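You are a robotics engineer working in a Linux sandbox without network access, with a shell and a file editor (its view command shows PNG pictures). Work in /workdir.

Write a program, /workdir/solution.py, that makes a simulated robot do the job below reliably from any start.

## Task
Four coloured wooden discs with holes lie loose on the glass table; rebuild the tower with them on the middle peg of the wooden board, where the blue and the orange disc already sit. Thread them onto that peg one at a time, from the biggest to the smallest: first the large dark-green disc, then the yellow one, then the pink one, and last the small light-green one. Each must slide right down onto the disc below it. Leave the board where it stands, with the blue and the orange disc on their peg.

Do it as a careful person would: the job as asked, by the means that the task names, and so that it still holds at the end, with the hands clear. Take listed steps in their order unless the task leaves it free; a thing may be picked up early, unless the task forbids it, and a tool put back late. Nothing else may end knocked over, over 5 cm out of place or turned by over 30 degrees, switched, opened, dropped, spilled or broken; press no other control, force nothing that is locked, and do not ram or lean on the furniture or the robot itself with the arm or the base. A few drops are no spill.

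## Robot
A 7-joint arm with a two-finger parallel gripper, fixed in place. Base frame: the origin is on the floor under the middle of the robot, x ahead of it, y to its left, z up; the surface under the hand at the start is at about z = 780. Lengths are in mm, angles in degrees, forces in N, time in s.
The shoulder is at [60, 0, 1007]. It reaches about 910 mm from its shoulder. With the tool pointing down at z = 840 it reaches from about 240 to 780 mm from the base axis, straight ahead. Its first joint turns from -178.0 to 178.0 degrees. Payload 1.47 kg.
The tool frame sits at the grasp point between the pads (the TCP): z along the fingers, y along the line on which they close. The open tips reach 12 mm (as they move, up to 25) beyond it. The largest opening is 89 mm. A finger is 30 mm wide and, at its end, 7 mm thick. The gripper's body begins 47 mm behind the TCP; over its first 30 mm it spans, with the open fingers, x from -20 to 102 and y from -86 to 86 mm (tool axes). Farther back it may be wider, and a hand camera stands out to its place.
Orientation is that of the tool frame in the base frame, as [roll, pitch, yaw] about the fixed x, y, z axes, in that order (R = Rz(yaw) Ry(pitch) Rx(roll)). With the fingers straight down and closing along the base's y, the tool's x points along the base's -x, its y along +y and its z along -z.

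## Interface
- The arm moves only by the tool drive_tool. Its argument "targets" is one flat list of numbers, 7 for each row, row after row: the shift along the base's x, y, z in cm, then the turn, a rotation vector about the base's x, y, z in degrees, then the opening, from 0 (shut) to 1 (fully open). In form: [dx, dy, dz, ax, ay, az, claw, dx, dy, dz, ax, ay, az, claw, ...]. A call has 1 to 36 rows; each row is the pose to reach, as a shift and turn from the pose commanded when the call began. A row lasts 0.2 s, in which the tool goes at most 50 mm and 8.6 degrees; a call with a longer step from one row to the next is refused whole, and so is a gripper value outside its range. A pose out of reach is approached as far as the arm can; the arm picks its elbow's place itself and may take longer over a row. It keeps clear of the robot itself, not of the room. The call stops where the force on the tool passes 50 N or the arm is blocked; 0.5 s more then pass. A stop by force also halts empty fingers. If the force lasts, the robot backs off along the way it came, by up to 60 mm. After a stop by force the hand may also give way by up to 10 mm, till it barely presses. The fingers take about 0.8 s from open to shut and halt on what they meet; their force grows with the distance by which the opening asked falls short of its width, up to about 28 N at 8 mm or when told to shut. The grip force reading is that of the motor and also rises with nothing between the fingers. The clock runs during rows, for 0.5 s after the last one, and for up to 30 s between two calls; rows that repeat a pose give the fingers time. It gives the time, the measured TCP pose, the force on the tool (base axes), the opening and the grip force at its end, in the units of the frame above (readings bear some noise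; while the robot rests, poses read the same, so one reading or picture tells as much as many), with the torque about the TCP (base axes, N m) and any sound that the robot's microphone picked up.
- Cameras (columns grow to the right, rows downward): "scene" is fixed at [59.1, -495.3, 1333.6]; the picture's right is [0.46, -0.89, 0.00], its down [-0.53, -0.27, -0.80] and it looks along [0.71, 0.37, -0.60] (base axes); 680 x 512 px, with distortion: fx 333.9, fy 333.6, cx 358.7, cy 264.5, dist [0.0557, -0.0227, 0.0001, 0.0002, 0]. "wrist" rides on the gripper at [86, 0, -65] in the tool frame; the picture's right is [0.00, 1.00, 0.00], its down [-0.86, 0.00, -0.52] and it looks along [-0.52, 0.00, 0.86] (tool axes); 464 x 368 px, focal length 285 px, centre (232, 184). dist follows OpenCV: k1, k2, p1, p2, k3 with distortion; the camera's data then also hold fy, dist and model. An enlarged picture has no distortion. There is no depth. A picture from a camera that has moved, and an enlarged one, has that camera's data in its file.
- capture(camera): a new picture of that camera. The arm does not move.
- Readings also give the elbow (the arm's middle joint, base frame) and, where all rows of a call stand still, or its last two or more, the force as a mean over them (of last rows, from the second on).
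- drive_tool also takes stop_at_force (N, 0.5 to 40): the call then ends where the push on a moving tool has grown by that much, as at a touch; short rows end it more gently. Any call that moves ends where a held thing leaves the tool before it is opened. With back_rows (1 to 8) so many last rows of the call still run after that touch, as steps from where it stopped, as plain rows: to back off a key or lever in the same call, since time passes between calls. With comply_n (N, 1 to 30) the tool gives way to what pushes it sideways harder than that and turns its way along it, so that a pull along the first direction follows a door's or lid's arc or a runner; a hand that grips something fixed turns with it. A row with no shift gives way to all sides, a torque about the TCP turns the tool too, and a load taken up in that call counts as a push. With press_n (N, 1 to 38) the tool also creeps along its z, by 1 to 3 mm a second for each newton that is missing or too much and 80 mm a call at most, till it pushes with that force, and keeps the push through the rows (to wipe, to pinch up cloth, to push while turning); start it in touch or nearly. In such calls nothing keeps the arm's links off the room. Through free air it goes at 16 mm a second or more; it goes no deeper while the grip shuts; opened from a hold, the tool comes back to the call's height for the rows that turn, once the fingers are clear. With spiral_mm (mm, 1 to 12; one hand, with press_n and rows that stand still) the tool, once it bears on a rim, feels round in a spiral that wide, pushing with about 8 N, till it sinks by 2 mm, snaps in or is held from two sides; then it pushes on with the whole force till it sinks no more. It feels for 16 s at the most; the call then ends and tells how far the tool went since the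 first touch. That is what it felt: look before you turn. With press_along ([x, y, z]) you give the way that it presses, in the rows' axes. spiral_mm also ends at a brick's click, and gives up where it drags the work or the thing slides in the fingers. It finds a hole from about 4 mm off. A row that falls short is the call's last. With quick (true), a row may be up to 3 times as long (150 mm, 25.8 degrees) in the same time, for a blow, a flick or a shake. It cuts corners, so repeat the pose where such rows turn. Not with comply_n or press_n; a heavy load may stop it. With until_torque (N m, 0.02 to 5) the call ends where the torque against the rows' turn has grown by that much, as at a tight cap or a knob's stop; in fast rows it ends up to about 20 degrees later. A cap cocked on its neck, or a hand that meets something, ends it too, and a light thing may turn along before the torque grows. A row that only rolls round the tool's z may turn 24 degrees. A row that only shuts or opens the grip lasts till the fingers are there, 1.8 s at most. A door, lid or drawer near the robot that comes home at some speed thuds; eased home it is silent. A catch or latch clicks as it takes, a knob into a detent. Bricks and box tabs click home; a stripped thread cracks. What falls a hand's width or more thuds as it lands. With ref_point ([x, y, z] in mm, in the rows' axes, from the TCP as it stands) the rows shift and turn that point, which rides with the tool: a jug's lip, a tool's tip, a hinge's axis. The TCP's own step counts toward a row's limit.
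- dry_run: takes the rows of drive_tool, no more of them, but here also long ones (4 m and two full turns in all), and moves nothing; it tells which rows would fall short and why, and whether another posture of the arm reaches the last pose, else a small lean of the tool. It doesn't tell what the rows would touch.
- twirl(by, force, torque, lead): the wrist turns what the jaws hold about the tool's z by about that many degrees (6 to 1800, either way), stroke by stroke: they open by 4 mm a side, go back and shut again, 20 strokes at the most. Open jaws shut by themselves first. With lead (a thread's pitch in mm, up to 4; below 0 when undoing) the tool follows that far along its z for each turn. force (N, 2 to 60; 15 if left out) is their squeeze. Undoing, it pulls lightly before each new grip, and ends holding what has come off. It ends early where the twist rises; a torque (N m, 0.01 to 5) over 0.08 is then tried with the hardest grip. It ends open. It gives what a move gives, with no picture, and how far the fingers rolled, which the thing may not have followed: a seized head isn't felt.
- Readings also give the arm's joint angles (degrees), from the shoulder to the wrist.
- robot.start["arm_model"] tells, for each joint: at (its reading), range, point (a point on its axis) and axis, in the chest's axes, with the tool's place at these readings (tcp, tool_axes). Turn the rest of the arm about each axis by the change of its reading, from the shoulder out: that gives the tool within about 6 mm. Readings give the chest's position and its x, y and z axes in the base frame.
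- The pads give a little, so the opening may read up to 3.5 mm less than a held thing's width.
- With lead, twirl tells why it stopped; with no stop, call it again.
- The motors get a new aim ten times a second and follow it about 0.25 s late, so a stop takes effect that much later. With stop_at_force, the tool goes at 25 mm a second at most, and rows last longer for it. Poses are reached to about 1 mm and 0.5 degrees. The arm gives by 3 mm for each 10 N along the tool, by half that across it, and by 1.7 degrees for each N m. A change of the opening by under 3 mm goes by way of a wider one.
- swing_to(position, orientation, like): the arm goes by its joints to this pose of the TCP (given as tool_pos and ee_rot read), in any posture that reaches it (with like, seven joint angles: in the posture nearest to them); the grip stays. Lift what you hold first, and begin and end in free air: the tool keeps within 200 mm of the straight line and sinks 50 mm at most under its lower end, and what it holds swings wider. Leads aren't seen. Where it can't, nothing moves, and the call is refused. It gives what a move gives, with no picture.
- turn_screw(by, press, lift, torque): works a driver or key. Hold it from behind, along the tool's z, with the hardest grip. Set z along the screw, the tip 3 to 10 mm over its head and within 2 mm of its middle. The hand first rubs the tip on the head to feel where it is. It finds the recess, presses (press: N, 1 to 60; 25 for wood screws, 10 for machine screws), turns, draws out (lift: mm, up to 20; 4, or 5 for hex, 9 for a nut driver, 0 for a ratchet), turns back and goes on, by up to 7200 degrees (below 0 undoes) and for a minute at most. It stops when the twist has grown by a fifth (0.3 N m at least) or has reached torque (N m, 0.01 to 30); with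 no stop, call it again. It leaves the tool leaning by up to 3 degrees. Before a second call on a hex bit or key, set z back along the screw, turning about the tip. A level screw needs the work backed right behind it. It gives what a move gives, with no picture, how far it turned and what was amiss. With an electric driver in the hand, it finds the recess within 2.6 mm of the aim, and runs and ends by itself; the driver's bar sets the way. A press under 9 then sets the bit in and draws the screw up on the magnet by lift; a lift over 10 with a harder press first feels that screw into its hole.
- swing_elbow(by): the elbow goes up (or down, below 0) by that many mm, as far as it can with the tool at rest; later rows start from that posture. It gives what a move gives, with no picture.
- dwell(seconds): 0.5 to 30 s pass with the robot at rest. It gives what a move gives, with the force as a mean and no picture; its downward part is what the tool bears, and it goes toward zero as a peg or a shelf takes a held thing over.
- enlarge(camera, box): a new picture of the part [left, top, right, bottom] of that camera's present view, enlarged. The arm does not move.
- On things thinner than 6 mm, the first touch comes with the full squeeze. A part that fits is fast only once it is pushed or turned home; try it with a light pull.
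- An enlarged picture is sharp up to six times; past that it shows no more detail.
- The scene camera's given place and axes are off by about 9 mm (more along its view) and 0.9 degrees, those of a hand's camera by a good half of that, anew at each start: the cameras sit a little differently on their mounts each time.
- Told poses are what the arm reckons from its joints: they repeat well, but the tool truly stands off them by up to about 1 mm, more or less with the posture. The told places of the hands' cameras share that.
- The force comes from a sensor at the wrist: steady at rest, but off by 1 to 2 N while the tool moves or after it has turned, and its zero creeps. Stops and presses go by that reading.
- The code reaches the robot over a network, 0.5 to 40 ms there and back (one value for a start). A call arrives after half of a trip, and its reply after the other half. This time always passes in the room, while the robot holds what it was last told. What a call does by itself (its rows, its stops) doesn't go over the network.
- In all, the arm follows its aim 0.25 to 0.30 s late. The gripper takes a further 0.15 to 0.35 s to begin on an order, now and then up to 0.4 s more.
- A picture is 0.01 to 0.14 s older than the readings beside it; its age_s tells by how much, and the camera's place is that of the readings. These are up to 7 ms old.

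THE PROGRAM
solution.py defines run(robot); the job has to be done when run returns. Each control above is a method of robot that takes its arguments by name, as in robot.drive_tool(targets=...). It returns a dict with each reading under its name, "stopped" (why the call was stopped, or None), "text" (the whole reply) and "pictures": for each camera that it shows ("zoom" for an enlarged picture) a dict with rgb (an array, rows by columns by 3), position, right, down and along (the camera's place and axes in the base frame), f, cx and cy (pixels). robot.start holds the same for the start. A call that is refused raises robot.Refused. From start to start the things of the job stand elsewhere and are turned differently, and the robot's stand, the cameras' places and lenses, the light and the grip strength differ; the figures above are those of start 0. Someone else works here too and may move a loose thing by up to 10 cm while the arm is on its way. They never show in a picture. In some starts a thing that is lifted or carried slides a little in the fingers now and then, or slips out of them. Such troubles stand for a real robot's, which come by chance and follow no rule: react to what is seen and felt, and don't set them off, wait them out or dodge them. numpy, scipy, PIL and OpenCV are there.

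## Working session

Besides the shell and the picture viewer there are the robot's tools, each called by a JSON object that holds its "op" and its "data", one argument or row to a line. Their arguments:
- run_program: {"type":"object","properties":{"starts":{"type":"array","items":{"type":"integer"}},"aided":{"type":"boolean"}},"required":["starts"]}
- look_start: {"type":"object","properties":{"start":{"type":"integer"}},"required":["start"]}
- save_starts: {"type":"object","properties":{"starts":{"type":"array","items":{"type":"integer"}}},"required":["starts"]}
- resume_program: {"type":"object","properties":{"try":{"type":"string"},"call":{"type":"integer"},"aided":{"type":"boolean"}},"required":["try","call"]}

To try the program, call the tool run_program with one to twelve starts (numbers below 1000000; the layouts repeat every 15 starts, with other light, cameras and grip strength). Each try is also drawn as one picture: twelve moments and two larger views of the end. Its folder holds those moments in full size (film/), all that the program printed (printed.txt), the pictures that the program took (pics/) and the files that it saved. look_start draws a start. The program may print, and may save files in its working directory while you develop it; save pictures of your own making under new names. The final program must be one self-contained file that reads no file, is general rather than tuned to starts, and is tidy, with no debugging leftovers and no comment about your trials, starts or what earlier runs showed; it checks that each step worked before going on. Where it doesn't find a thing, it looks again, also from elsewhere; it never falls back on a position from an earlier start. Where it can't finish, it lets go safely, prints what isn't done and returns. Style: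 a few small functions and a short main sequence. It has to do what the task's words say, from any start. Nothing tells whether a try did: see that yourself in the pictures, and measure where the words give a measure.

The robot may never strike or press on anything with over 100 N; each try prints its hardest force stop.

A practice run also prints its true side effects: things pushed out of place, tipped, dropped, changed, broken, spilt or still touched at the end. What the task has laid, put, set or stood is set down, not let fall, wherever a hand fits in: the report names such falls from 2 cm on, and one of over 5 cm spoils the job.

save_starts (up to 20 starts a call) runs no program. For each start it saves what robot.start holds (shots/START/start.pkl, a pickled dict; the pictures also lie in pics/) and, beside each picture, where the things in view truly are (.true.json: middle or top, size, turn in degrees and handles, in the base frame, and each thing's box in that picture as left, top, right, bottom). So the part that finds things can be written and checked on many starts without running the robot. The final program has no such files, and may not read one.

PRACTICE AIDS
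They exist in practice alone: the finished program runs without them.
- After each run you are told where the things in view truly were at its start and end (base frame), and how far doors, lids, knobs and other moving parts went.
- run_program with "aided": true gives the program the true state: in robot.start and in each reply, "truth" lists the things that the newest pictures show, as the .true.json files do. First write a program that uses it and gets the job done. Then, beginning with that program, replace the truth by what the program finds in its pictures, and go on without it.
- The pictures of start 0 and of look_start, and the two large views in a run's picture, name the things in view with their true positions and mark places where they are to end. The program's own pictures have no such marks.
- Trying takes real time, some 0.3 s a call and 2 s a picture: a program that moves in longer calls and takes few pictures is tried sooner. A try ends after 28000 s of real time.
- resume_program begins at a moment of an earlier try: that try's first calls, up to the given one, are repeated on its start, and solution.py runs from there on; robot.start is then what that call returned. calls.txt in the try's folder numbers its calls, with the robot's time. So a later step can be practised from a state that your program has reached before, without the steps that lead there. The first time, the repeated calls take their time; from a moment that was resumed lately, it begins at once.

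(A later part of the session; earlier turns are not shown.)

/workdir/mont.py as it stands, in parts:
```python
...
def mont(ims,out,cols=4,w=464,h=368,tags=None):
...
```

View /workdir/m.png

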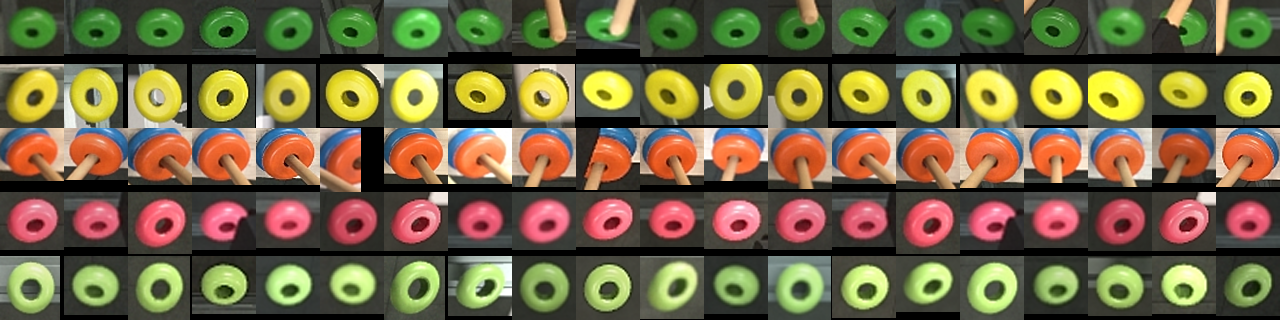

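```bash
cd /workdir; python -c "
import pickle
L=pickle.load(open('runs/002_start0/log.pkl','rb'))
for l in L:
    if l[0] in ('h60','h60z'): print({k:v for k,v in list(l[1]['pictures'].values())[0].items() if k!='rgb'})
print([l[2]['elbow'] for l in L]); print(list(L[-1][2]))
"
cat > solution.py <<'EOF'
import numpy as np, pickle, os
from scipy.spatial.transform import Rotation as Rot
TILT=35; SHOULDER=np.array([60,0,1007.]); UP=np.array([0,0,1.])
DISCS={'large green disc':49,'yellow disc':44.3,'pink disc':39.7,'small green disc':35}
def frame(az, tilt=TILT):
    return Rot.from_euler('xyz',[180,-tilt,az],degrees=True).as_matrix()
def tip(gap): return np.sqrt(55**2-(gap/2-9)**2)-30
def grip_point(D): return np.array([-10.3,0,tip(D)-4.7])

class Arm:
    def __init__(s, robot):
        s.r = robot; s.now = robot.start; s.gap = 89; s.log=[]; s.T={}
        s.az = 180 if s.now['joint angles'][6]<0 else -180; s.tilt=0; s.truth(s.now)
    def truth(s,o): s.T.update({t['name']:t for t in o.get('truth',[])})
    @property
    def p(s): return np.array(s.now['tool_pos'])
    @property
    def R(s): return Rot.from_euler('xyz', s.now['ee_rot'], degrees=True).as_matrix()
    def move(s, p, az=None, tilt=TILT, gap=None, step=35, **kw):
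        d = np.array(p)-s.p
        az = s.az if az is None else az
        if gap is not None: s.gap = gap
        n = int(max(1, np.ceil(np.linalg.norm(d)/step), np.ceil(np.hypot(az-s.az,tilt-s.tilt)/7)))
        R0=frame(s.az,s.tilt); err=Rot.from_matrix(R0@s.R.T).as_rotvec(degrees=True)
        rows=[]
        for k in np.arange(1,n+1)/n:
            w=(Rot.from_matrix(frame(s.az+k*(az-s.az),s.tilt+k*(tilt-s.tilt))@R0.T)*Rot.from_rotvec(err*k,degrees=True)).as_rotvec(degrees=True)
            rows.append([*(d*k/10),*w,s.gap/89])
        s.az,s.tilt=az,tilt
        s.now = s.r.drive_tool(targets=[float(v) for r in rows for v in r], **kw)
        s.say(np.round(s.p-p,1), round(np.degrees(Rot.from_matrix(frame(az,tilt)@s.R.T).magnitude()),1))
    def grip(s,gap):
        s.gap=gap; s.now=s.r.drive_tool(targets=[0]*6+[gap/89]); s.say('grip')
    def say(s,*a):
        n=s.now; s.truth(n)
        print('M',n['t'], n['tool_pos'], round(s.az), *a, n['force'], n['finger_gap'], n['gripper_force'], np.round(n['joint angles']).astype(int), n['elbow'][2], n['stopped'])
    def shot(s, tag, at=None, span=None):
        if at is None: o = s.r.capture(camera='wrist')
        else:
            C=s.R@np.array([[0,1,0],[-.856,0,-.517],[-.517,0,.856]]).T
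            q=C.T@(np.array(at)-s.p-s.R@[86,0,-65]); u,v=285.2*q[:2]/q[2]+[232,184]; h=max(285.2*span/2/q[2],31); w=h*464/368
            u=np.clip(u,w,464-w); v=np.clip(v,h,368-h)
            o = s.r.enlarge(camera='wrist', box=[int(u-w),int(v-h),int(u+w),int(v+h)])
        s.truth(o)
        s.log.append((tag, list(o['pictures'].values())[0], {k:v for k,v in s.now.items() if k!='pictures'}, dict(s.T)))
    def c(s,n): return np.array(s.T[n]['centre'])

def wrist(tcp,R):
    A=tcp-247*R[:,2]; v=SHOULDER-A; v-=R[:,2]*(v@R[:,2])
    return A+76*v/np.linalg.norm(v)

def plan(c,D,obst):
    rad=np.degrees(np.arctan2(c[1],c[0]-60)); best=[]
    h=D/2+9
    boxes=np.array([[-15,15,h+10,-30,25],[-20,20,h+42,-100,-25],[-65,45,60,-290,-75],[20,115,40,-130,-45]])
    for az in rad+np.arange(-135,136,7.5):
        R=frame(az); tcp=c-R@grip_point(D); q=(obst-tcp)@R
        cl=min(np.linalg.norm(q-np.clip(q,[x0,-y,z0],[x1,y,z1]),axis=1).min() for x0,x1,y,z0,z1 in boxes)
        W=wrist(tcp,R); cw=np.linalg.norm(obst-W,axis=1).min()-100
        lo=np.linalg.norm(W-SHOULDER); hi=np.linalg.norm(wrist(tcp+170*UP,R)-SHOULDER)
        sc=min(cl,35)+0.5*min(cw,50)-0.3*max(0,300-lo)-0.5*max(0,hi-590)-0.05*abs(az-rad)-0.02*abs(az)
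        best.append((sc,az,cl,cw,lo,hi))
    print('PLAN',np.round(max(best)),round(rad))
    return max(best)[1]

def look_from(a,cam,az,tilt):
    a.move(np.array(cam)-frame(az,tilt)@[86,0,-65],az,tilt)

def run(robot):
    a = Arm(robot)
    try: job(a,robot)
    finally: pickle.dump(a.log, open('log.pkl','wb'))

def job(a,robot):
    look_from(a,[520,150,1250],10,31); a.shot('survey')
    print(robot.dry_run(targets=[0,0,-5,0,0,0,1])['text'])
    look_from(a,[540,-80,1250],0,31); a.shot('survey')
    look_from(a,[440,420,1250],20,31); a.shot('survey')
    o=a.c('orange disc')
    for dx,dy,dz,az,tilt in [(0,150,400,0,35),(0,-150,400,0,35),(0,0,265,-75,35),(0,0,265,0,35),(0,0,265,90,35),(60,60,240,45,0),(70,-50,240,-35,0)]:
        look_from(a,o+[dx,dy,dz],az,tilt); a.shot('cal',o,85)
    peg = np.array(a.T['middle peg']['top']); peg[2]=925
    look_from(a,peg+[-110,0,160],0,35); a.shot('board')
    look_from(a,peg+[0,0,150],0,35); a.shot('board'); a.shot('peg',peg,45)
    yaw=a.T['middle peg']['yaw']; u=np.array([np.cos(np.radians(yaw)),np.sin(np.radians(yaw)),0]); v=np.cross(UP,u)
    obst=[peg+u*k-UP*h for k in(-68,0,68) for h in range(0,135,10)]+[peg-133*UP+u*i+v*j for i in range(-100,101,10) for j in range(-40,41,10)]
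    for i,(n,D) in enumerate(DISCS.items()):
      for attempt in range(3):
        c=a.c(n); g=grip_point(D)
        if c[2]<700: break
        ob=np.array(obst+[a.c(m)+[DISCS[m]/2*np.cos(t),DISCS[m]/2*np.sin(t),7] for m in DISCS if m!=n for t in np.arange(0,6.3,.5)])
        az=plan(c,D,ob); R=frame(az)
        a.move(c+170*UP-R@g,az,gap=D+18); a.shot('hover '+n); a.shot('hoverz '+n,a.c(n),D+30)
        if np.linalg.norm(a.c(n)-c)>2: print('EVENT moved',n,c,a.c(n)); continue
        a.move(c+25*UP-R@g,step=25); a.shot('low '+n,c,D+20)
        if np.linalg.norm(a.c(n)-c)>2: print('EVENT moved low',n,c,a.c(n)); a.move(a.p+145*UP); continue
        a.move(c+2*UP-R@g,step=5,stop_at_force=4)
        a.move(c-8*UP-R@g,step=1.5,stop_at_force=3)
        a.move(np.r_[(c-R@g)[:2],a.p[2]+(tip(D)-tip(D+18))*.82+.6]); a.shot('pre '+n,c,D+20)
        a.grip(0); a.shot('gripped '+n,c,D+20)
        def held(tag):
            a.shot(tag+' '+n,a.p+a.R@g,D+20); e=a.R.T@(a.c(n)-a.p)-g
            print('HELD',tag,n,np.round(e,1),a.T[n]['tilt'],a.now['finger_gap']); return a.now['finger_gap']>10
        a.move(a.p+170*UP,step=25)
        if not held('lift'): print('EVENT lost',a.T[n],a.now['text']); a.move(np.r_[a.p[:2],980]); continue
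        R=frame(yaw+90)
        a.move(peg+30*UP-v*45-R@g,yaw+90,step=25)
        if not held('near'): print('EVENT lost',a.T[n],a.now['text']); a.move(np.r_[a.p[:2],980]); continue
        a.shot('pegh '+n,peg,60)
        g=a.R.T@(a.c(n)-a.p)
        a.move(peg+14*UP-R@g,step=15); held('over')
        a.move(peg-15*UP-R@g,step=2,stop_at_force=3)
        if a.now['stopped']: print('EVENT blocked'); return
        z=830.6+15.2*i
        a.move(np.r_[peg[:2],z+5]-R@g,step=5,stop_at_force=5)
        a.move(np.r_[peg[:2],z-5]-R@g,step=1.5,stop_at_force=3); held('down')
        a.grip(D+12)
        a.move(a.p-R[:,2]*60); a.move(peg+30*UP-v*100-R@g); a.shot('placed '+n,np.r_[peg[:2],z],90)
        break
EOF
```

```text
{'position': array([ 651.7, -115.8,  972.2]), 'right': array([-0.0025, -1.    , -0.0035]), 'down': array([-0.9877,  0.0031, -0.1561]), 'along': array([ 0.1561,  0.003 , -0.9877]), 'f': 285.2, 'cx': 232.0, 'cy': 184.0, 'age_s': 0.029}
{'position': array([ 651.7, -115.8,  972.2]), 'right': array([-0.0024, -1.    , -0.0036]), 'down': array([-0.9877,  0.003 , -0.1561]), 'along': array([ 0.1561,  0.0031, -0.9877]), 'f': 524.8, 'cx': 232.0, 'cy': 99.4, 'age_s': 0.039}
[[-107.9, 92.8, 1235.1], [-107.9, 92.8, 1235.1], [107.8, -9.0, 1301.1], [184.8, -74.1, 1267.0], [184.8, -74.1, 1267.0], [208.8, -143.0, 1221.0], [212.0, -152.2, 1212.1], [212.0, -152.2, 1212.1], [123.0, -13.9, 1298.1], [123.0, -13.9, 1298.1], [123.0, -13.9, 1298.1], [123.0, -13.9, 1298.1], [-53.1, 78.0, 1271.0], [-53.1, 78.0, 1271.0], [7.0, 80.0, 1289.0], [7.0, 80.0, 1289.0], [7.0, 80.0, 1289.0], [32.0, 78.9, 1292.0], [107.1, 101.2, 1283.0], [107.1, 101.2, 1283.0], [106.2, 100.9, 1283.0], [-7.1, 72.9, 1288.0]]
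['stopped', 'text', 't', 'tool_pos', 'ee_rot', 'force', 'moment', 'finger_gap', 'gripper_force', 'joint angles', 'elbow', "joints allow a turn about the tool's z of", 'chest position', 'chest axes', 'truth']
```

{"op": "run_program", "data": {
  "starts": [3,7,13],
  "aided": true
}}

```text
start 3: the program ran to its end; ended at 147 s after 130 calls; force stops 0; side effects: none; picture: runs/004_start3/film.png
truly, at the start (base frame, mm): large green disc middle [658.0, 5.0, 788.0], turned 130.0 degrees; middle peg top [471.0, 175.0, 792.0], turned -92.0 degrees; yellow disc middle [327.0, -32.0, 788.0], turned -154.0 degrees; pink disc middle [423.0, 562.0, 788.0], turned -26.0 degrees; small green disc middle [371.0, 418.0, 788.0], turned 176.0 degrees; orange disc middle [472.0, 176.0, 815.0], turned -73.0 degrees; blue disc middle [471.0, 175.0, 800.0], turned -90.0 degrees; wooden peg board middle [471.0, 175.0, 852.0], turned -92.0 degrees; terminal cover middle [603.0, 417.0, 816.0], turned to -0.0 degrees (shut 0.0, open 85.0); red stop button middle [631.0, 523.0, 869.0], slid to 0.0 (shut 0.0, open 4.0); power unit middle [673.0, 464.0, 818.0], turned -90.0 degrees; black capacitor middle [735.0, 508.0, 863.0], turned -90.0 degrees; mains cord middle [723.0, 79.0, 783.0]
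truly, at the end (base frame, mm): large green disc middle [470.0, 175.0, 831.0], turned 101.0 degrees; middle peg top [471.0, 175.0, 792.0], turned -92.0 degrees; yellow disc middle [470.0, 176.0, 846.0], turned 82.0 degrees; pink disc middle [470.0, 175.0, 861.0], turned -79.0 degrees; small green disc middle [471.0, 175.0, 876.0], turned 120.0 degrees; orange disc middle [470.0, 176.0, 815.0], turned -73.0 degrees; blue disc middle [471.0, 175.0, 800.0], turned -90.0 degrees; wooden peg board middle [471.0, 175.0, 852.0], turned -92.0 degrees; terminal cover middle [603.0, 417.0, 816.0], turned to -0.0 degrees (shut 0.0, open 85.0); mains cord middle [723.0, 79.0, 783.0]; red stop button middle [631.0, 523.0, 869.0], slid to 0.0 (shut 0.0, open 4.0)
truly, parts that move: terminal cover turns from 0 (shut) to 85 (open) degrees: -0 at the start, -0 to -0 on the way, -0 at the end; red stop button slides from 0 (shut) to 4 (open) mm: 0 at the start, 0 to 0 on the way, 0 at the end
 [ 43 -23 -15 155 -56  27  76] 1296.0 None
M 120.3 [369.1, 177.3, 977.6] -2 [-0.  -0.8  0.7] 0.5 [0.1, 0.1, 0.1] 51.2 0.0 [ 50 -42 -10 160 -46  44  73] 1258.2 None
PLAN [ 59.  53.  84. 130. 317. 341.] 53
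M 122.6 [370.1, 416.7, 979.6] 53 [ 0.8  1.  -0.4] 0.4 [-0.2, -0.3, -0.3] 53.2 0.1 [ 85 -10 -32 139 -17  15  13] 1303.0 None
M 124.4 [368.8, 415.7, 836.1] 53 [-0.5 -0.   1.1] 0.2 [-0.6, -0.5, -0.4] 53.2 0.0 [ 37  14  26 142  47 -14 -42] 1279.1 None
M 125.9 [369.6, 415.1, 811.0] 53 [ 0.3 -0.6 -1. ] 0.3 [0.2, 0.0, -0.3] 53.2 0.1 [ 32  20  31 142  42 -19 -40] 1267.1 None
M 127.5 [369.3, 415.6, 807.2] 53 [-0.  -0.1  5.2] 0.3 [0.3, -0.3, 0.3] 53.2 0.0 [ 32  21  31 142  41 -20 -39] 1264.9 stopped in row 5: the force on the tool changed by as much as was asked; the commanded pose now lies on the row's line, as far along as the tool got
M 128.2 [369.0, 415.7, 809.4] 53 [-0.3 -0.  -0.2] 0.7 [0.4, 0.0, 0.5] 53.2 0.0 [ 30  20  32 142  40 -19 -39] 1267.1 None
M 130.1 [369.1, 415.7, 809.5] 53 grip [0.4, -0.1, 0.6] 34.5 28.0 [ 30  20  32 142  40 -19 -39] 1267.1 None
M 132.0 [369.6, 415.3, 980.3] 53 [ 0.5 -0.4  0.8] 0.1 [0.3, 0.2, 0.4] 34.5 27.8 [ 90 -11 -38 140 -20  15  15] 1302.1 None
HELD lift small green disc [ 0.6 -0.5 -0.5] 0 34.5
M 134.6 [423.0, 176.9, 975.7] -2 [-0.2  0.2 -1.3] 0.3 [0.4, -0.1, 0.3] 34.5 28.1 [ 52 -32 -19 153 -52  38  72] 1282.0 None
HELD near small green disc [ 0.2 -0.2 -0.2] 1 34.5
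M 135.9 [467.6, 174.7, 961.5] -2 [-0.5 -0.2  0.8] 0.4 [0.2, -0.2, 0.3] 34.5 27.8 [ 52 -22 -25 148 -55  32  72] 1296.2 None
HELD over small green disc [ 0.5 -0.3  0.1] 1 34.5
M 139.5 [468.4, 175.1, 931.2] -2 [ 0.3  0.2 -0.5] 0.3 [-0.1, 0.0, 0.1] 34.5 27.9 [ 50 -18 -25 149 -59  26  76] 1301.2 None
M 141.2 [468.5, 175.0, 902.8] -2 [ 0.4  0.1 -0.1] 0.3 [0.1, 0.1, -0.4] 34.5 28.2 [ 48 -13 -25 150 -66  20  83] 1302.9 None
M 143.1 [468.0, 175.3, 898.3] -2 [-0.1  0.4  5.4] 0.4 [-0.1, 0.1, 0.9] 34.5 28.2 [ 47 -12 -24 150 -67  20  84] 1303.8 stopped in row 7: the force on the tool changed by as much as was asked; the commanded pose now lies on the row's line, as far along as the tool got
HELD down small green disc [-0.2  0.5  0.6] 0 34.5
M 144.7 [468.0, 175.4, 898.3] -2 grip [0.0, 0.3, 0.1] 46.8 0.1 [ 47 -12 -24 150 -68  20  85] 1303.8 None
M 145.6 [433.5, 176.8, 947.2] -2 [-0.1  0.2 -0.2] 0.4 [0.6, 0.5, 0.1] 46.8 0.2 [ 50 -27 -21 154 -57  32  76] 1291.0 None
M 146.9 [368.1, 177.8, 976.4] -2 [-0.1 -0.6 -0.3] 0.2 [0.4, 0.4, 0.1] 46.8 0.1 [ 55 -43 -13 160 -49  46  75] 1257.1 None

start 7: the program ran to its end; ended at 146 s after 130 calls; force stops 0; side effects: none; picture: runs/004_start7/film.png
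truly, at the start (base frame, mm): large green disc middle [762.0, 18.0, 788.0], turned -63.0 degrees; middle peg top [521.0, 125.0, 792.0], turned -92.0 degrees; yellow disc middle [463.0, -31.0, 788.0], turned 135.0 degrees; pink disc middle [518.0, 454.0, 788.0], turned -145.0 degrees; small green disc middle [446.0, 366.0, 788.0], turned -99.0 degrees; orange disc middle [522.0, 126.0, 815.0], turned -73.0 degrees; blue disc middle [521.0, 125.0, 800.0], turned -90.0 degrees; wooden peg board middle [521.0, 125.0, 852.0], turned -92.0 degrees
truly, at the end (base frame, mm): large green disc middle [521.0, 125.0, 831.0], turned -110.0 degrees; middle peg top [521.0, 125.0, 792.0], turned -92.0 degrees; yellow disc middle [521.0, 125.0, 846.0], turned 63.0 degrees; pink disc middle [521.0, 125.0, 861.0], turned 166.0 degrees; small green disc middle [522.0, 126.0, 876.0], turned -143.0 degrees; orange disc middle [522.0, 126.0, 815.0], turned -73.0 degrees; blue disc middle [521.0, 125.0, 800.0], turned -90.0 degrees; wooden peg board middle [521.0, 125.0, 852.0], turned -92.0 degrees; terminal cover middle [653.0, 367.0, 816.0], turned to -0.0 degrees (shut 0.0, open 85.0); mains cord middle [773.0, 29.0, 783.0]; red stop button middle [681.0, 473.0, 869.0], slid to 0.0 (shut 0.0, open 4.0)
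truly, parts that move: terminal cover turns from 0 (shut) to 85 (open) degrees: -0 at the start, -0 to -0 on the way, -0 at the end; red stop button slides from 0 (shut) to 4 (open) mm: 0 at the start, 0 to 0 on the way, 0 at the end
.1 None
M 119.9 [418.9, 127.2, 975.1] -2 [ 0.1 -0.7  0. ] 0.2 [-0.3, -0.2, -0.5] 52.5 0.0 [ 59 -44 -32 157 -61  45  70] 1250.1 None
PLAN [ 59.  43.  74. 134. 327. 351.] 43
M 122.1 [444.2, 365.5, 980.1] 43 [0.3 1.4 0.1] 0.3 [-0.2, -0.3, 0.7] 52.5 0.0 [104 -13 -61 136 -32  18  24] 1298.1 None
M 124.3 [444.2, 363.0, 835.5] 43 [ 0.3 -1.1  0.5] 0.2 [-0.1, -0.2, 0.3] 52.5 0.0 [ 62  17  -8 128 100  -4 -90] 1273.0 None
M 125.9 [443.7, 365.0, 811.5] 43 [-0.2  0.9 -0.5] 0.2 [-0.1, -0.2, -0.1] 52.5 0.0 [  70   22  -17  125  117   -1 -105] 1261.0 None
M 127.8 [443.9, 363.7, 806.4] 43 [-0.  -0.4  4.4] 0.1 [-0.3, 0.1, 0.1] 52.5 0.1 [  71   22  -19  124  120    0 -107] 1259.0 stopped in row 7: the force on the tool changed by as much as was asked; the commanded pose now lies on the row's line, as far along as the tool got
M 128.5 [443.8, 364.1, 808.9] 43 [-0.1  0.   0.1] 0.4 [-0.1, 0.1, -0.1] 52.5 0.1 [  71   22  -19  124  120    0 -108] 1260.0 None
M 129.9 [443.9, 364.3, 809.1] 43 grip [-0.1, -0.2, 0.0] 33.9 27.6 [  71   22  -19  124  120    0 -108] 1260.0 None
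M 131.9 [443.7, 363.8, 978.8] 43 [-0.2 -0.5 -0.3] 0.3 [-0.2, 0.3, -0.3] 33.9 28.1 [ 98 -12 -56 137 -27  16  20] 1300.1 None
HELD lift small green disc [ 1.   0.1 -0.8] 1 33.9
M 134.7 [472.7, 127.1, 977.5] -2 [-0.5  0.4  0.5] 0.3 [0.3, 0.2, -0.9] 33.9 27.7 [ 58 -31 -36 149 -59  37  66] 1279.2 None
HELD near small green disc [ 0.5 -0.1 -1.5] 1 33.9
M 136.1 [519.2, 125.2, 959.1] -2 [ 0.5  0.2 -0.4] 0.2 [-0.3, 0.1, -0.8] 33.9 28.0 [ 60 -19 -43 144 -58  26  64] 1296.0 None
HELD over small green disc [-0.  -0.8  0.7] 1 33.9
M 139.7 [518.3, 124.2, 930.3] -2 [-0.4 -0.8 -0.2] 0.2 [0.3, 0.1, 0.1] 33.9 28.1 [ 58 -14 -44 145 -62  20  68] 1299.9 None
M 141.4 [518.9, 125.4, 902.2] -2 [0.2 0.4 0.5] 0.3 [0.0, 0.1, 0.0] 33.9 27.5 [ 56  -8 -44 145 -66  14  74] 1302.0 None
M 143.1 [518.9, 125.7, 897.5] -2 [0.2 0.7 5.8] 0.3 [-0.1, -0.4, 0.6] 33.9 27.8 [ 56  -7 -44 145 -67  13  75] 1302.1 stopped in row 6: the force on the tool changed by as much as was asked; the commanded pose now lies on the row's line, as far along as the tool got
HELD down small green disc [ 0.7 -0.4  0.5] 1 33.9
M 144.3 [518.9, 125.6, 897.3] -2 grip [-0.1, -0.2, -0.2] 46.8 0.1 [ 56  -7 -44 145 -68  13  76] 1302.1 None
M 145.2 [483.9, 126.5, 946.1] -2 [-0.6 -0.3 -0.3] 0.4 [0.1, -0.6, -0.6] 46.8 0.1 [ 56 -24 -38 150 -63  28  70] 1291.9 None
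M 146.3 [418.8, 128.5, 975.3] -2 [ 0.1 -0.  -0.2] 0.3 [-0.4, -0.3, -0.4] 46.8 0.1 [ 55 -42 -29 158 -58  43  68] 1254.0 None

start 13: the program ran to its end; ended at 157 s after 130 calls; force stops 0; side effects: none; picture: runs/004_start13/film.png
truly, at the start (base frame, mm): large green disc middle [573.0, 128.0, 788.0], turned -3.0 degrees; middle peg top [471.0, 175.0, 792.0], turned -92.0 degrees; yellow disc middle [378.0, 67.0, 788.0], turned 17.0 degrees; pink disc middle [452.0, 553.0, 788.0], turned 176.0 degrees; small green disc middle [331.0, 458.0, 788.0], turned -169.0 degrees; orange disc middle [472.0, 176.0, 815.0], turned -73.0 degrees; blue disc middle [471.0, 175.0, 800.0], turned -90.0 degrees; wooden peg board middle [471.0, 175.0, 852.0], turned -92.0 degrees
truly, at the end (base frame, mm): large green disc middle [471.0, 176.0, 831.0], turned -94.0 degrees; middle peg top [471.0, 175.0, 792.0], turned -92.0 degrees; yellow disc middle [471.0, 175.0, 846.0], turned -124.0 degrees; pink disc middle [472.0, 175.0, 861.0], turned 119.0 degrees; small green disc middle [471.0, 174.0, 876.0], turned 131.0 degrees; orange disc middle [472.0, 176.0, 815.0], turned -73.0 degrees; blue disc middle [471.0, 175.0, 800.0], turned -90.0 degrees; wooden peg board middle [471.0, 175.0, 852.0], turned -92.0 degrees; terminal cover middle [603.0, 417.0, 816.0], turned to -0.0 degrees (shut 0.0, open 85.0); mains cord middle [723.0, 79.0, 783.0]; red stop button middle [630.0, 523.0, 869.0], slid to 0.0 (shut 0.0, open 4.0)
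truly, parts that move: terminal cover turns from 0 (shut) to 85 (open) degrees: -0 at the start, -0 to -0 on the way, -0 at the end; red stop button slides from 0 (shut) to 4 (open) mm: 0 at the start, 0 to 0 on the way, 0 at the end; servo flange turns from 0 (shut) to 360 (open) degrees: 0 at the start, 0 to 0 on the way, 0 at the end
one
M 128.6 [369.7, 178.1, 975.9] -2 [ 0.5 -0.1  0.1] 0.2 [0.0, -0.6, -0.1] 51.9 0.0 [ 70 -46 -26 158 -59  54  82] 1244.0 None
PLAN [ 59.  59. 129. 154. 328. 351.] 59
M 131.2 [329.6, 456.0, 980.1] 59 [0.  0.4 0.1] 0.3 [0.1, -0.4, -0.3] 53.1 0.1 [117 -12 -58 136 -30  17  23] 1298.9 None
M 133.4 [330.4, 455.5, 835.4] 59 [ 0.8 -0.1  0.4] 0.1 [-0.3, 0.1, 0.0] 53.1 0.1 [ 81  17 -11 128 100  -4 -89] 1272.1 None
M 135.1 [329.9, 455.9, 811.9] 59 [ 0.3  0.3 -0.1] 0.2 [0.3, -0.1, 0.0] 53.1 0.0 [  87   22  -19  125  117    0 -104] 1261.1 None
M 136.9 [328.7, 455.5, 806.9] 59 [-0.9 -0.1  4.9] 0.0 [-0.1, -0.2, 0.4] 53.1 0.3 [  88   22  -20  125  119    1 -106] 1258.8 stopped in row 6: the force on the tool changed by as much as was asked; the commanded pose now lies on the row's line, as far along as the tool got
M 137.6 [330.1, 455.5, 808.7] 59 [ 0.5 -0.1 -0.6] 0.1 [0.1, -0.1, -0.4] 53.1 0.0 [  88   22  -20  125  118    0 -105] 1260.0 None
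M 139.6 [330.2, 455.7, 808.9] 59 grip [0.2, -0.1, -0.3] 33.6 28.1 [  88   22  -20  125  118    0 -105] 1260.0 None
M 141.7 [329.6, 455.3, 979.4] 59 [-0.6 -0.4  0.5] 0.4 [-0.5, -0.1, 0.2] 33.6 27.3 [114 -12 -56 137 -26  16  19] 1299.8 None
HELD lift small green disc [-0.  -0.4 -2. ] 0 33.6
M 144.7 [424.0, 176.8, 976.9] -2 [ 0.8  0.1 -0.1] 0.4 [-0.3, -0.2, -0.5] 33.6 27.6 [ 67 -36 -32 152 -60  45  77] 1271.1 None
HELD near small green disc [ 0.  -0.2 -1.3] 0 33.6
M 146.2 [468.7, 175.0, 960.1] -2 [-0.2  0.1  0.2] 0.3 [0.1, 0.2, -0.2] 33.6 28.0 [ 66 -25 -38 147 -62  36  76] 1289.8 None
HELD over small green disc [-0.   0.1  0.2] 0 33.6
M 149.9 [468.7, 174.9, 931.0] -2 [-0.2  0.   0.1] 0.4 [0.1, -0.6, -0.1] 33.6 27.6 [ 67 -21 -41 148 -67  31  81] 1294.8 None
M 151.7 [468.7, 175.4, 901.3] -2 [-0.2  0.5 -0.8] 0.4 [-0.3, 0.5, -0.5] 33.6 27.7 [ 66 -15 -42 149 -71  25  87] 1299.9 None
M 153.4 [469.6, 174.8, 897.5] -2 [ 0.7 -0.1  5.4] 0.4 [0.2, -0.3, 0.5] 33.6 28.2 [ 66 -14 -42 149 -72  24  87] 1301.1 stopped in row 6: the force on the tool changed by as much as was asked; the commanded pose now lies on the row's line, as far along as the tool got
HELD down small green disc [-0.  -0.1  0.7] 0 33.6
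M 154.8 [469.0, 174.3, 897.4] -2 grip [0.1, -0.1, -0.2] 47.1 0.1 [ 65 -14 -42 149 -72  24  87] 1301.1 None
M 155.8 [433.4, 175.4, 946.6] -2 [-1.2 -0.1  0.1] 0.3 [-0.2, -0.2, 0.1] 47.1 0.1 [ 65 -30 -34 153 -65  38  81] 1283.0 None
M 157.1 [369.7, 178.1, 975.4] -2 [ 0.7 -0.3 -0.5] 0.2 [0.3, -0.2, 0.1] 47.1 0.1 [ 67 -45 -24 158 -56  52  80] 1248.8 None
```

```bash
cd /workdir; cp solution.py aided.py; grep -h -E "^(PLAN|EVENT|HELD lift)" runs/004_*/printed.txt; head -14 runs/004_start13/printed.txt | cut -c1-170; grep -A5 -m2 PLAN runs/004_start13/printed.txt | cut -c1-150
python -c "
import pickle;from mont import mont
ims=[];tags=[]
for s in (3,7,13):
  L=pickle.load(open(f'runs/004_start{s}/log.pkl','rb'))
  L=[l for l in L if l[0].split()[0] in 'peg pegh'.split()]+[l for l in L if l[0] in ('low pink disc','lift small green disc','placed small green disc')]
  ims+=[l[1]['rgb'] for l in L]; tags+=[l[0] for l in L]
L=pickle.load(open(f'runs/004_start7/log.pkl','rb'))
L=L[:3]+L[3:10:3]+L[10:11]+[l for l in L if l[0]=='hover pink disc']
ims+=[l[1]['rgb'] for l in L]; tags+=[l[0] for l in L]
mont(ims,'m.png',tags=tags,cols=8,w=240,h=190)
"
```

```text
PLAN [ 39.  89.  20.  51. 435. 467.] 14
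HELD lift large green disc [ 0.8  0.5 -1.3] 0 48.9
PLAN [ 31. 139.  15.  92. 363. 414.] 12
HELD lift yellow disc [0.6 0.3 0.1] 0 44.1
PLAN [ 59.  55.  50.  82. 473. 489.] 55
HELD lift pink disc [ 1.  -0.9 -0.6] 0 39.6
PLAN [ 59.  59. 129. 154. 328. 351.] 59
HELD lift small green disc [-0.  -0.4 -2. ] 0 33.6
PLAN [ 58.  30.  86.  62. 412. 435.] 0
HELD lift large green disc [ 1.1 -0.  -0.5] 0 48.4
PLAN [ 51. 121.  94. 206. 310. 370.] -7
HELD lift yellow disc [ 0.8  0.6 -0.1] 0 43.9
PLAN [ 59.  57.  51.  80. 464. 481.] 57
HELD lift pink disc [ 1.  -0.3  0.2] 0 39.3
PLAN [ 59.  53.  84. 130. 317. 341.] 53
HELD lift small green disc [ 0.6 -0.5 -0.5] 0 34.5
PLAN [ 57.  46. 108.  56. 538. 558.] 1
HELD lift large green disc [ 1.   0.7 -1.3] 0 48.0
PLAN [ 55.  71.  35. 175. 317. 361.] -4
HELD lift yellow disc [-0.3  0.4 -1.1] 1 44.1
PLAN [ 59.  45.  39.  90. 440. 458.] 45
HELD lift pink disc [ 0.9 -0.5 -1.9] 0 38.7
PLAN [ 59.  43.  74. 134. 327. 351.] 43
HELD lift small green disc [ 1.   0.1 -0.8] 1 33.9
M 5.6 [479.7, 143.1, 1149.5] 10 [-0.7  0.1 -0.5] 0.3 [-0.4, 0.0, -0.3] 88.8 0.0 [ 42 -30 -15 126 -20  55  24] 1285.0 None
every row is in reach
M 7.7 [500.3, -80.2, 1150.9] 0 [ 0.5 -0.2  0.9] 0.4 [-0.3, -0.1, 0.0] 88.8 0.1 [ 33 -36 -34 124 -22  56   7] 1269.9 None
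M 11.3 [402.9, 406.3, 1150.2] 20 [0.7 0.1 0.2] 0.5 [-0.6, 0.2, 0.7] 88.8 0.0 [ 46  -9  10 107 -20  58  43] 1304.0 None
M 12.5 [438.4, 326.1, 1112.5] 0 [-0.4  0.1  0.1] 0.6 [-0.2, -0.6, 0.3] 88.8 0.0 [ 44 -14   6 118 -30  55  62] 1303.9 None
M 15.1 [438.6, 25.2, 1111.7] 0 [-0.2 -0.8 -0.7] 0.3 [-0.2, 0.3, 0.0] 88.8 0.1 [ 35 -50 -21 143 -32  53  29] 1233.9 None
M 17.9 [463.2, 209.2, 977.3] -75 [-0.2  1.2 -0.1] 0.4 [-0.5, -0.2, 0.2] 88.8 0.1 [ 24   9  20 108 -33  84 129] 1289.0 None
M 20.7 [438.6, 175.4, 977.3] 0 [-0.2 -0.6 -0.1] 0.5 [-0.2, -0.3, 0.3] 88.8 0.0 [ 29 -28  -1 154 -36  28  57] 1290.1 None
M 24.0 [472.1, 142.6, 977.5] 90 [ 0.1 -0.2  0.1] 0.5 [-0.1, 0.1, 0.1] 88.8 0.1 [ 91 -51 -74 132 -20  54 -60] 1202.0 None
M 26.4 [471.8, 175.2, 989.8] 45 [ 0.6  0.  -0.2] 0.2 [-0.5, -0.3, 0.6] 88.8 0.1 [ 87 -11 -60 119 -10  67 -14] 1300.1 None
M 29.4 [471.4, 175.6, 990.5] -35 [-0.2  0.3  0.5] 0.5 [-0.3, 0.1, 0.2] 88.8 0.0 [ 76  -8 -50 119  -7  67  64] 1302.1 None
M 31.8 [327.5, 174.9, 981.8] 0 [-0.3 -0.1 -0.6] 0.5 [-0.3, 0.1, -0.1] 88.8 0.1 [ 69 -55 -18 163 -52  59  79] 1217.0 None
M 33.2 [438.3, 174.7, 972.6] 0 [ 0.5 -0.3  0.2] 0.4 [-0.4, 0.1, 0.1] 88.8 0.1 [ 69 -34 -36 151 -62  43  75] 1274.0 None
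PLAN [ 39.  89.  20.  51. 435. 467.] 14
PLAN [ 39.  89.  20.  51. 435. 467.] 14
M 36.5 [572.1, 127.2, 978.6] 89 [-0.9  1.1 -0.1] 0.5 [-0.3, -0.2, 0.4] 66.9 0.1 [112 -70 -81 108 -41  68 -52] 1115.9 None
M 38.4 [573.2, 125.6, 833.2] 89 [ 0.2 -0.5 -0.5] 0.3 [-0.5, 0.1, 0.3] 66.9 0.0 [113 -77 -97 115 -53  55 -54] 1065.0 None
M 40.0 [573.5, 125.9, 811.2] 89 [ 0.5 -0.2  0.5] 0.6 [0.4, -0.1, -0.1] 66.9 0.1 [ 114  -78 -100  115  -55   52  -54] 1060.0 None
M 42.2 [573.0, 126.1, 804.3] 89 [0.  0.  3.6] 0.1 [-0.4, -0.1, 0.8] 66.9 0.0 [ 114  -79 -100  115  -55   52  -55] 1056.0 stopped in row 8: the force o
M 43.0 [572.9, 126.0, 807.7] 89 [-0.1 -0.1 -0.1] 0.1 [-0.3, -0.5, 0.1] 66.9 0.0 [ 114  -78 -100  115  -54   52  -55] 1057.0 None
--
PLAN [ 31. 139.  15.  92. 363. 414.] 12
M 71.0 [379.3, 66.0, 979.6] 139 [-0.4  0.5  0.4] 0.4 [0.2, 0.0, -0.1] 61.5 0.0 [102 -85 -66 121 -37 105 -82] 1052.2 None
M 72.9 [379.4, 65.7, 833.7] 139 [-0.3  0.2 -0.5] 0.2 [0.2, 0.2, -0.1] 61.5 0.1 [ 98 -94 -84 130 -54  97 -88] 990.9 None
M 74.5 [379.5, 64.9, 811.8] 139 [-0.2 -0.6  0.6] 0.4 [0.2, -0.1, 0.4] 61.5 0.1 [ 98 -95 -87 130 -57  96 -89] 986.0 None
M 76.3 [379.8, 64.9, 805.7] 139 [ 0.1 -0.6  4.5] 0.4 [-0.1, -0.2, 0.1] 61.5 0.0 [ 98 -95 -88 130 -57  95 -89] 983.9 stopped in row 6: the force on the
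M 77.1 [379.7, 66.1, 808.8] 139 [-0.   0.6 -0. ] 0.3 [0.0, 0.1, -0.4] 61.5 0.0 [ 97 -95 -88 130 -57  95 -89] 984.0 None
```

View /workdir/m.png

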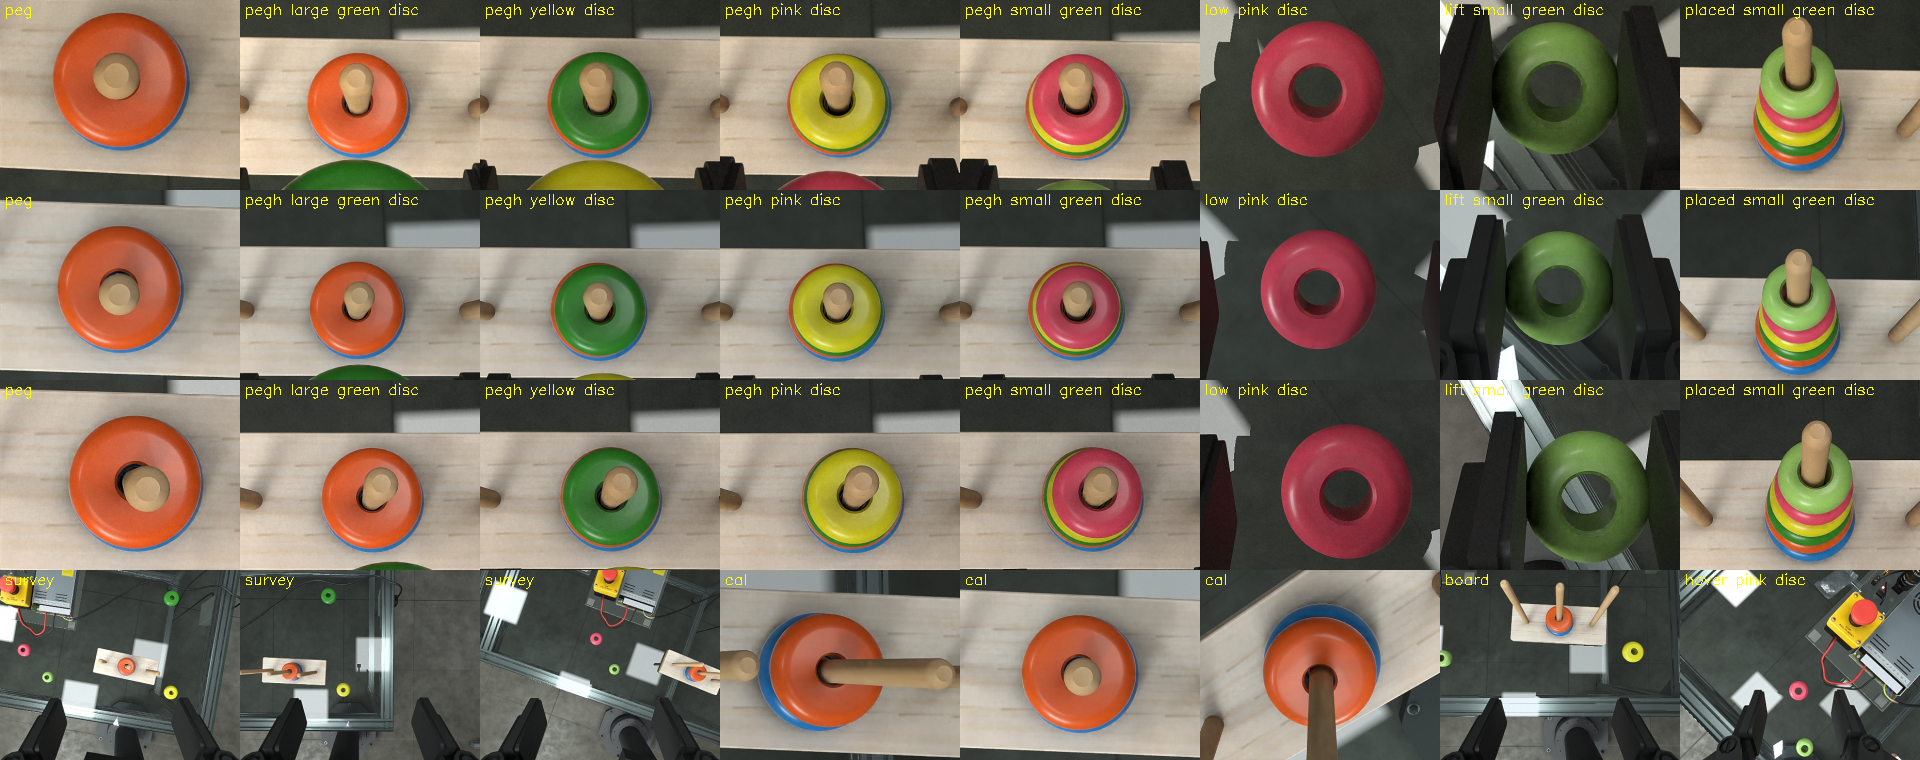

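```bash
cd /workdir; python - <<'EOF'
s=open('aided.py').read()
s=s.replace("def frame(az","""import builtins
def print(*a):
    with open('dbg.txt','a') as f: builtins.print(*a,file=f)
def frame(az""",1)
open('solution.py','w').write(s)
EOF
```

```text
(no output)
```

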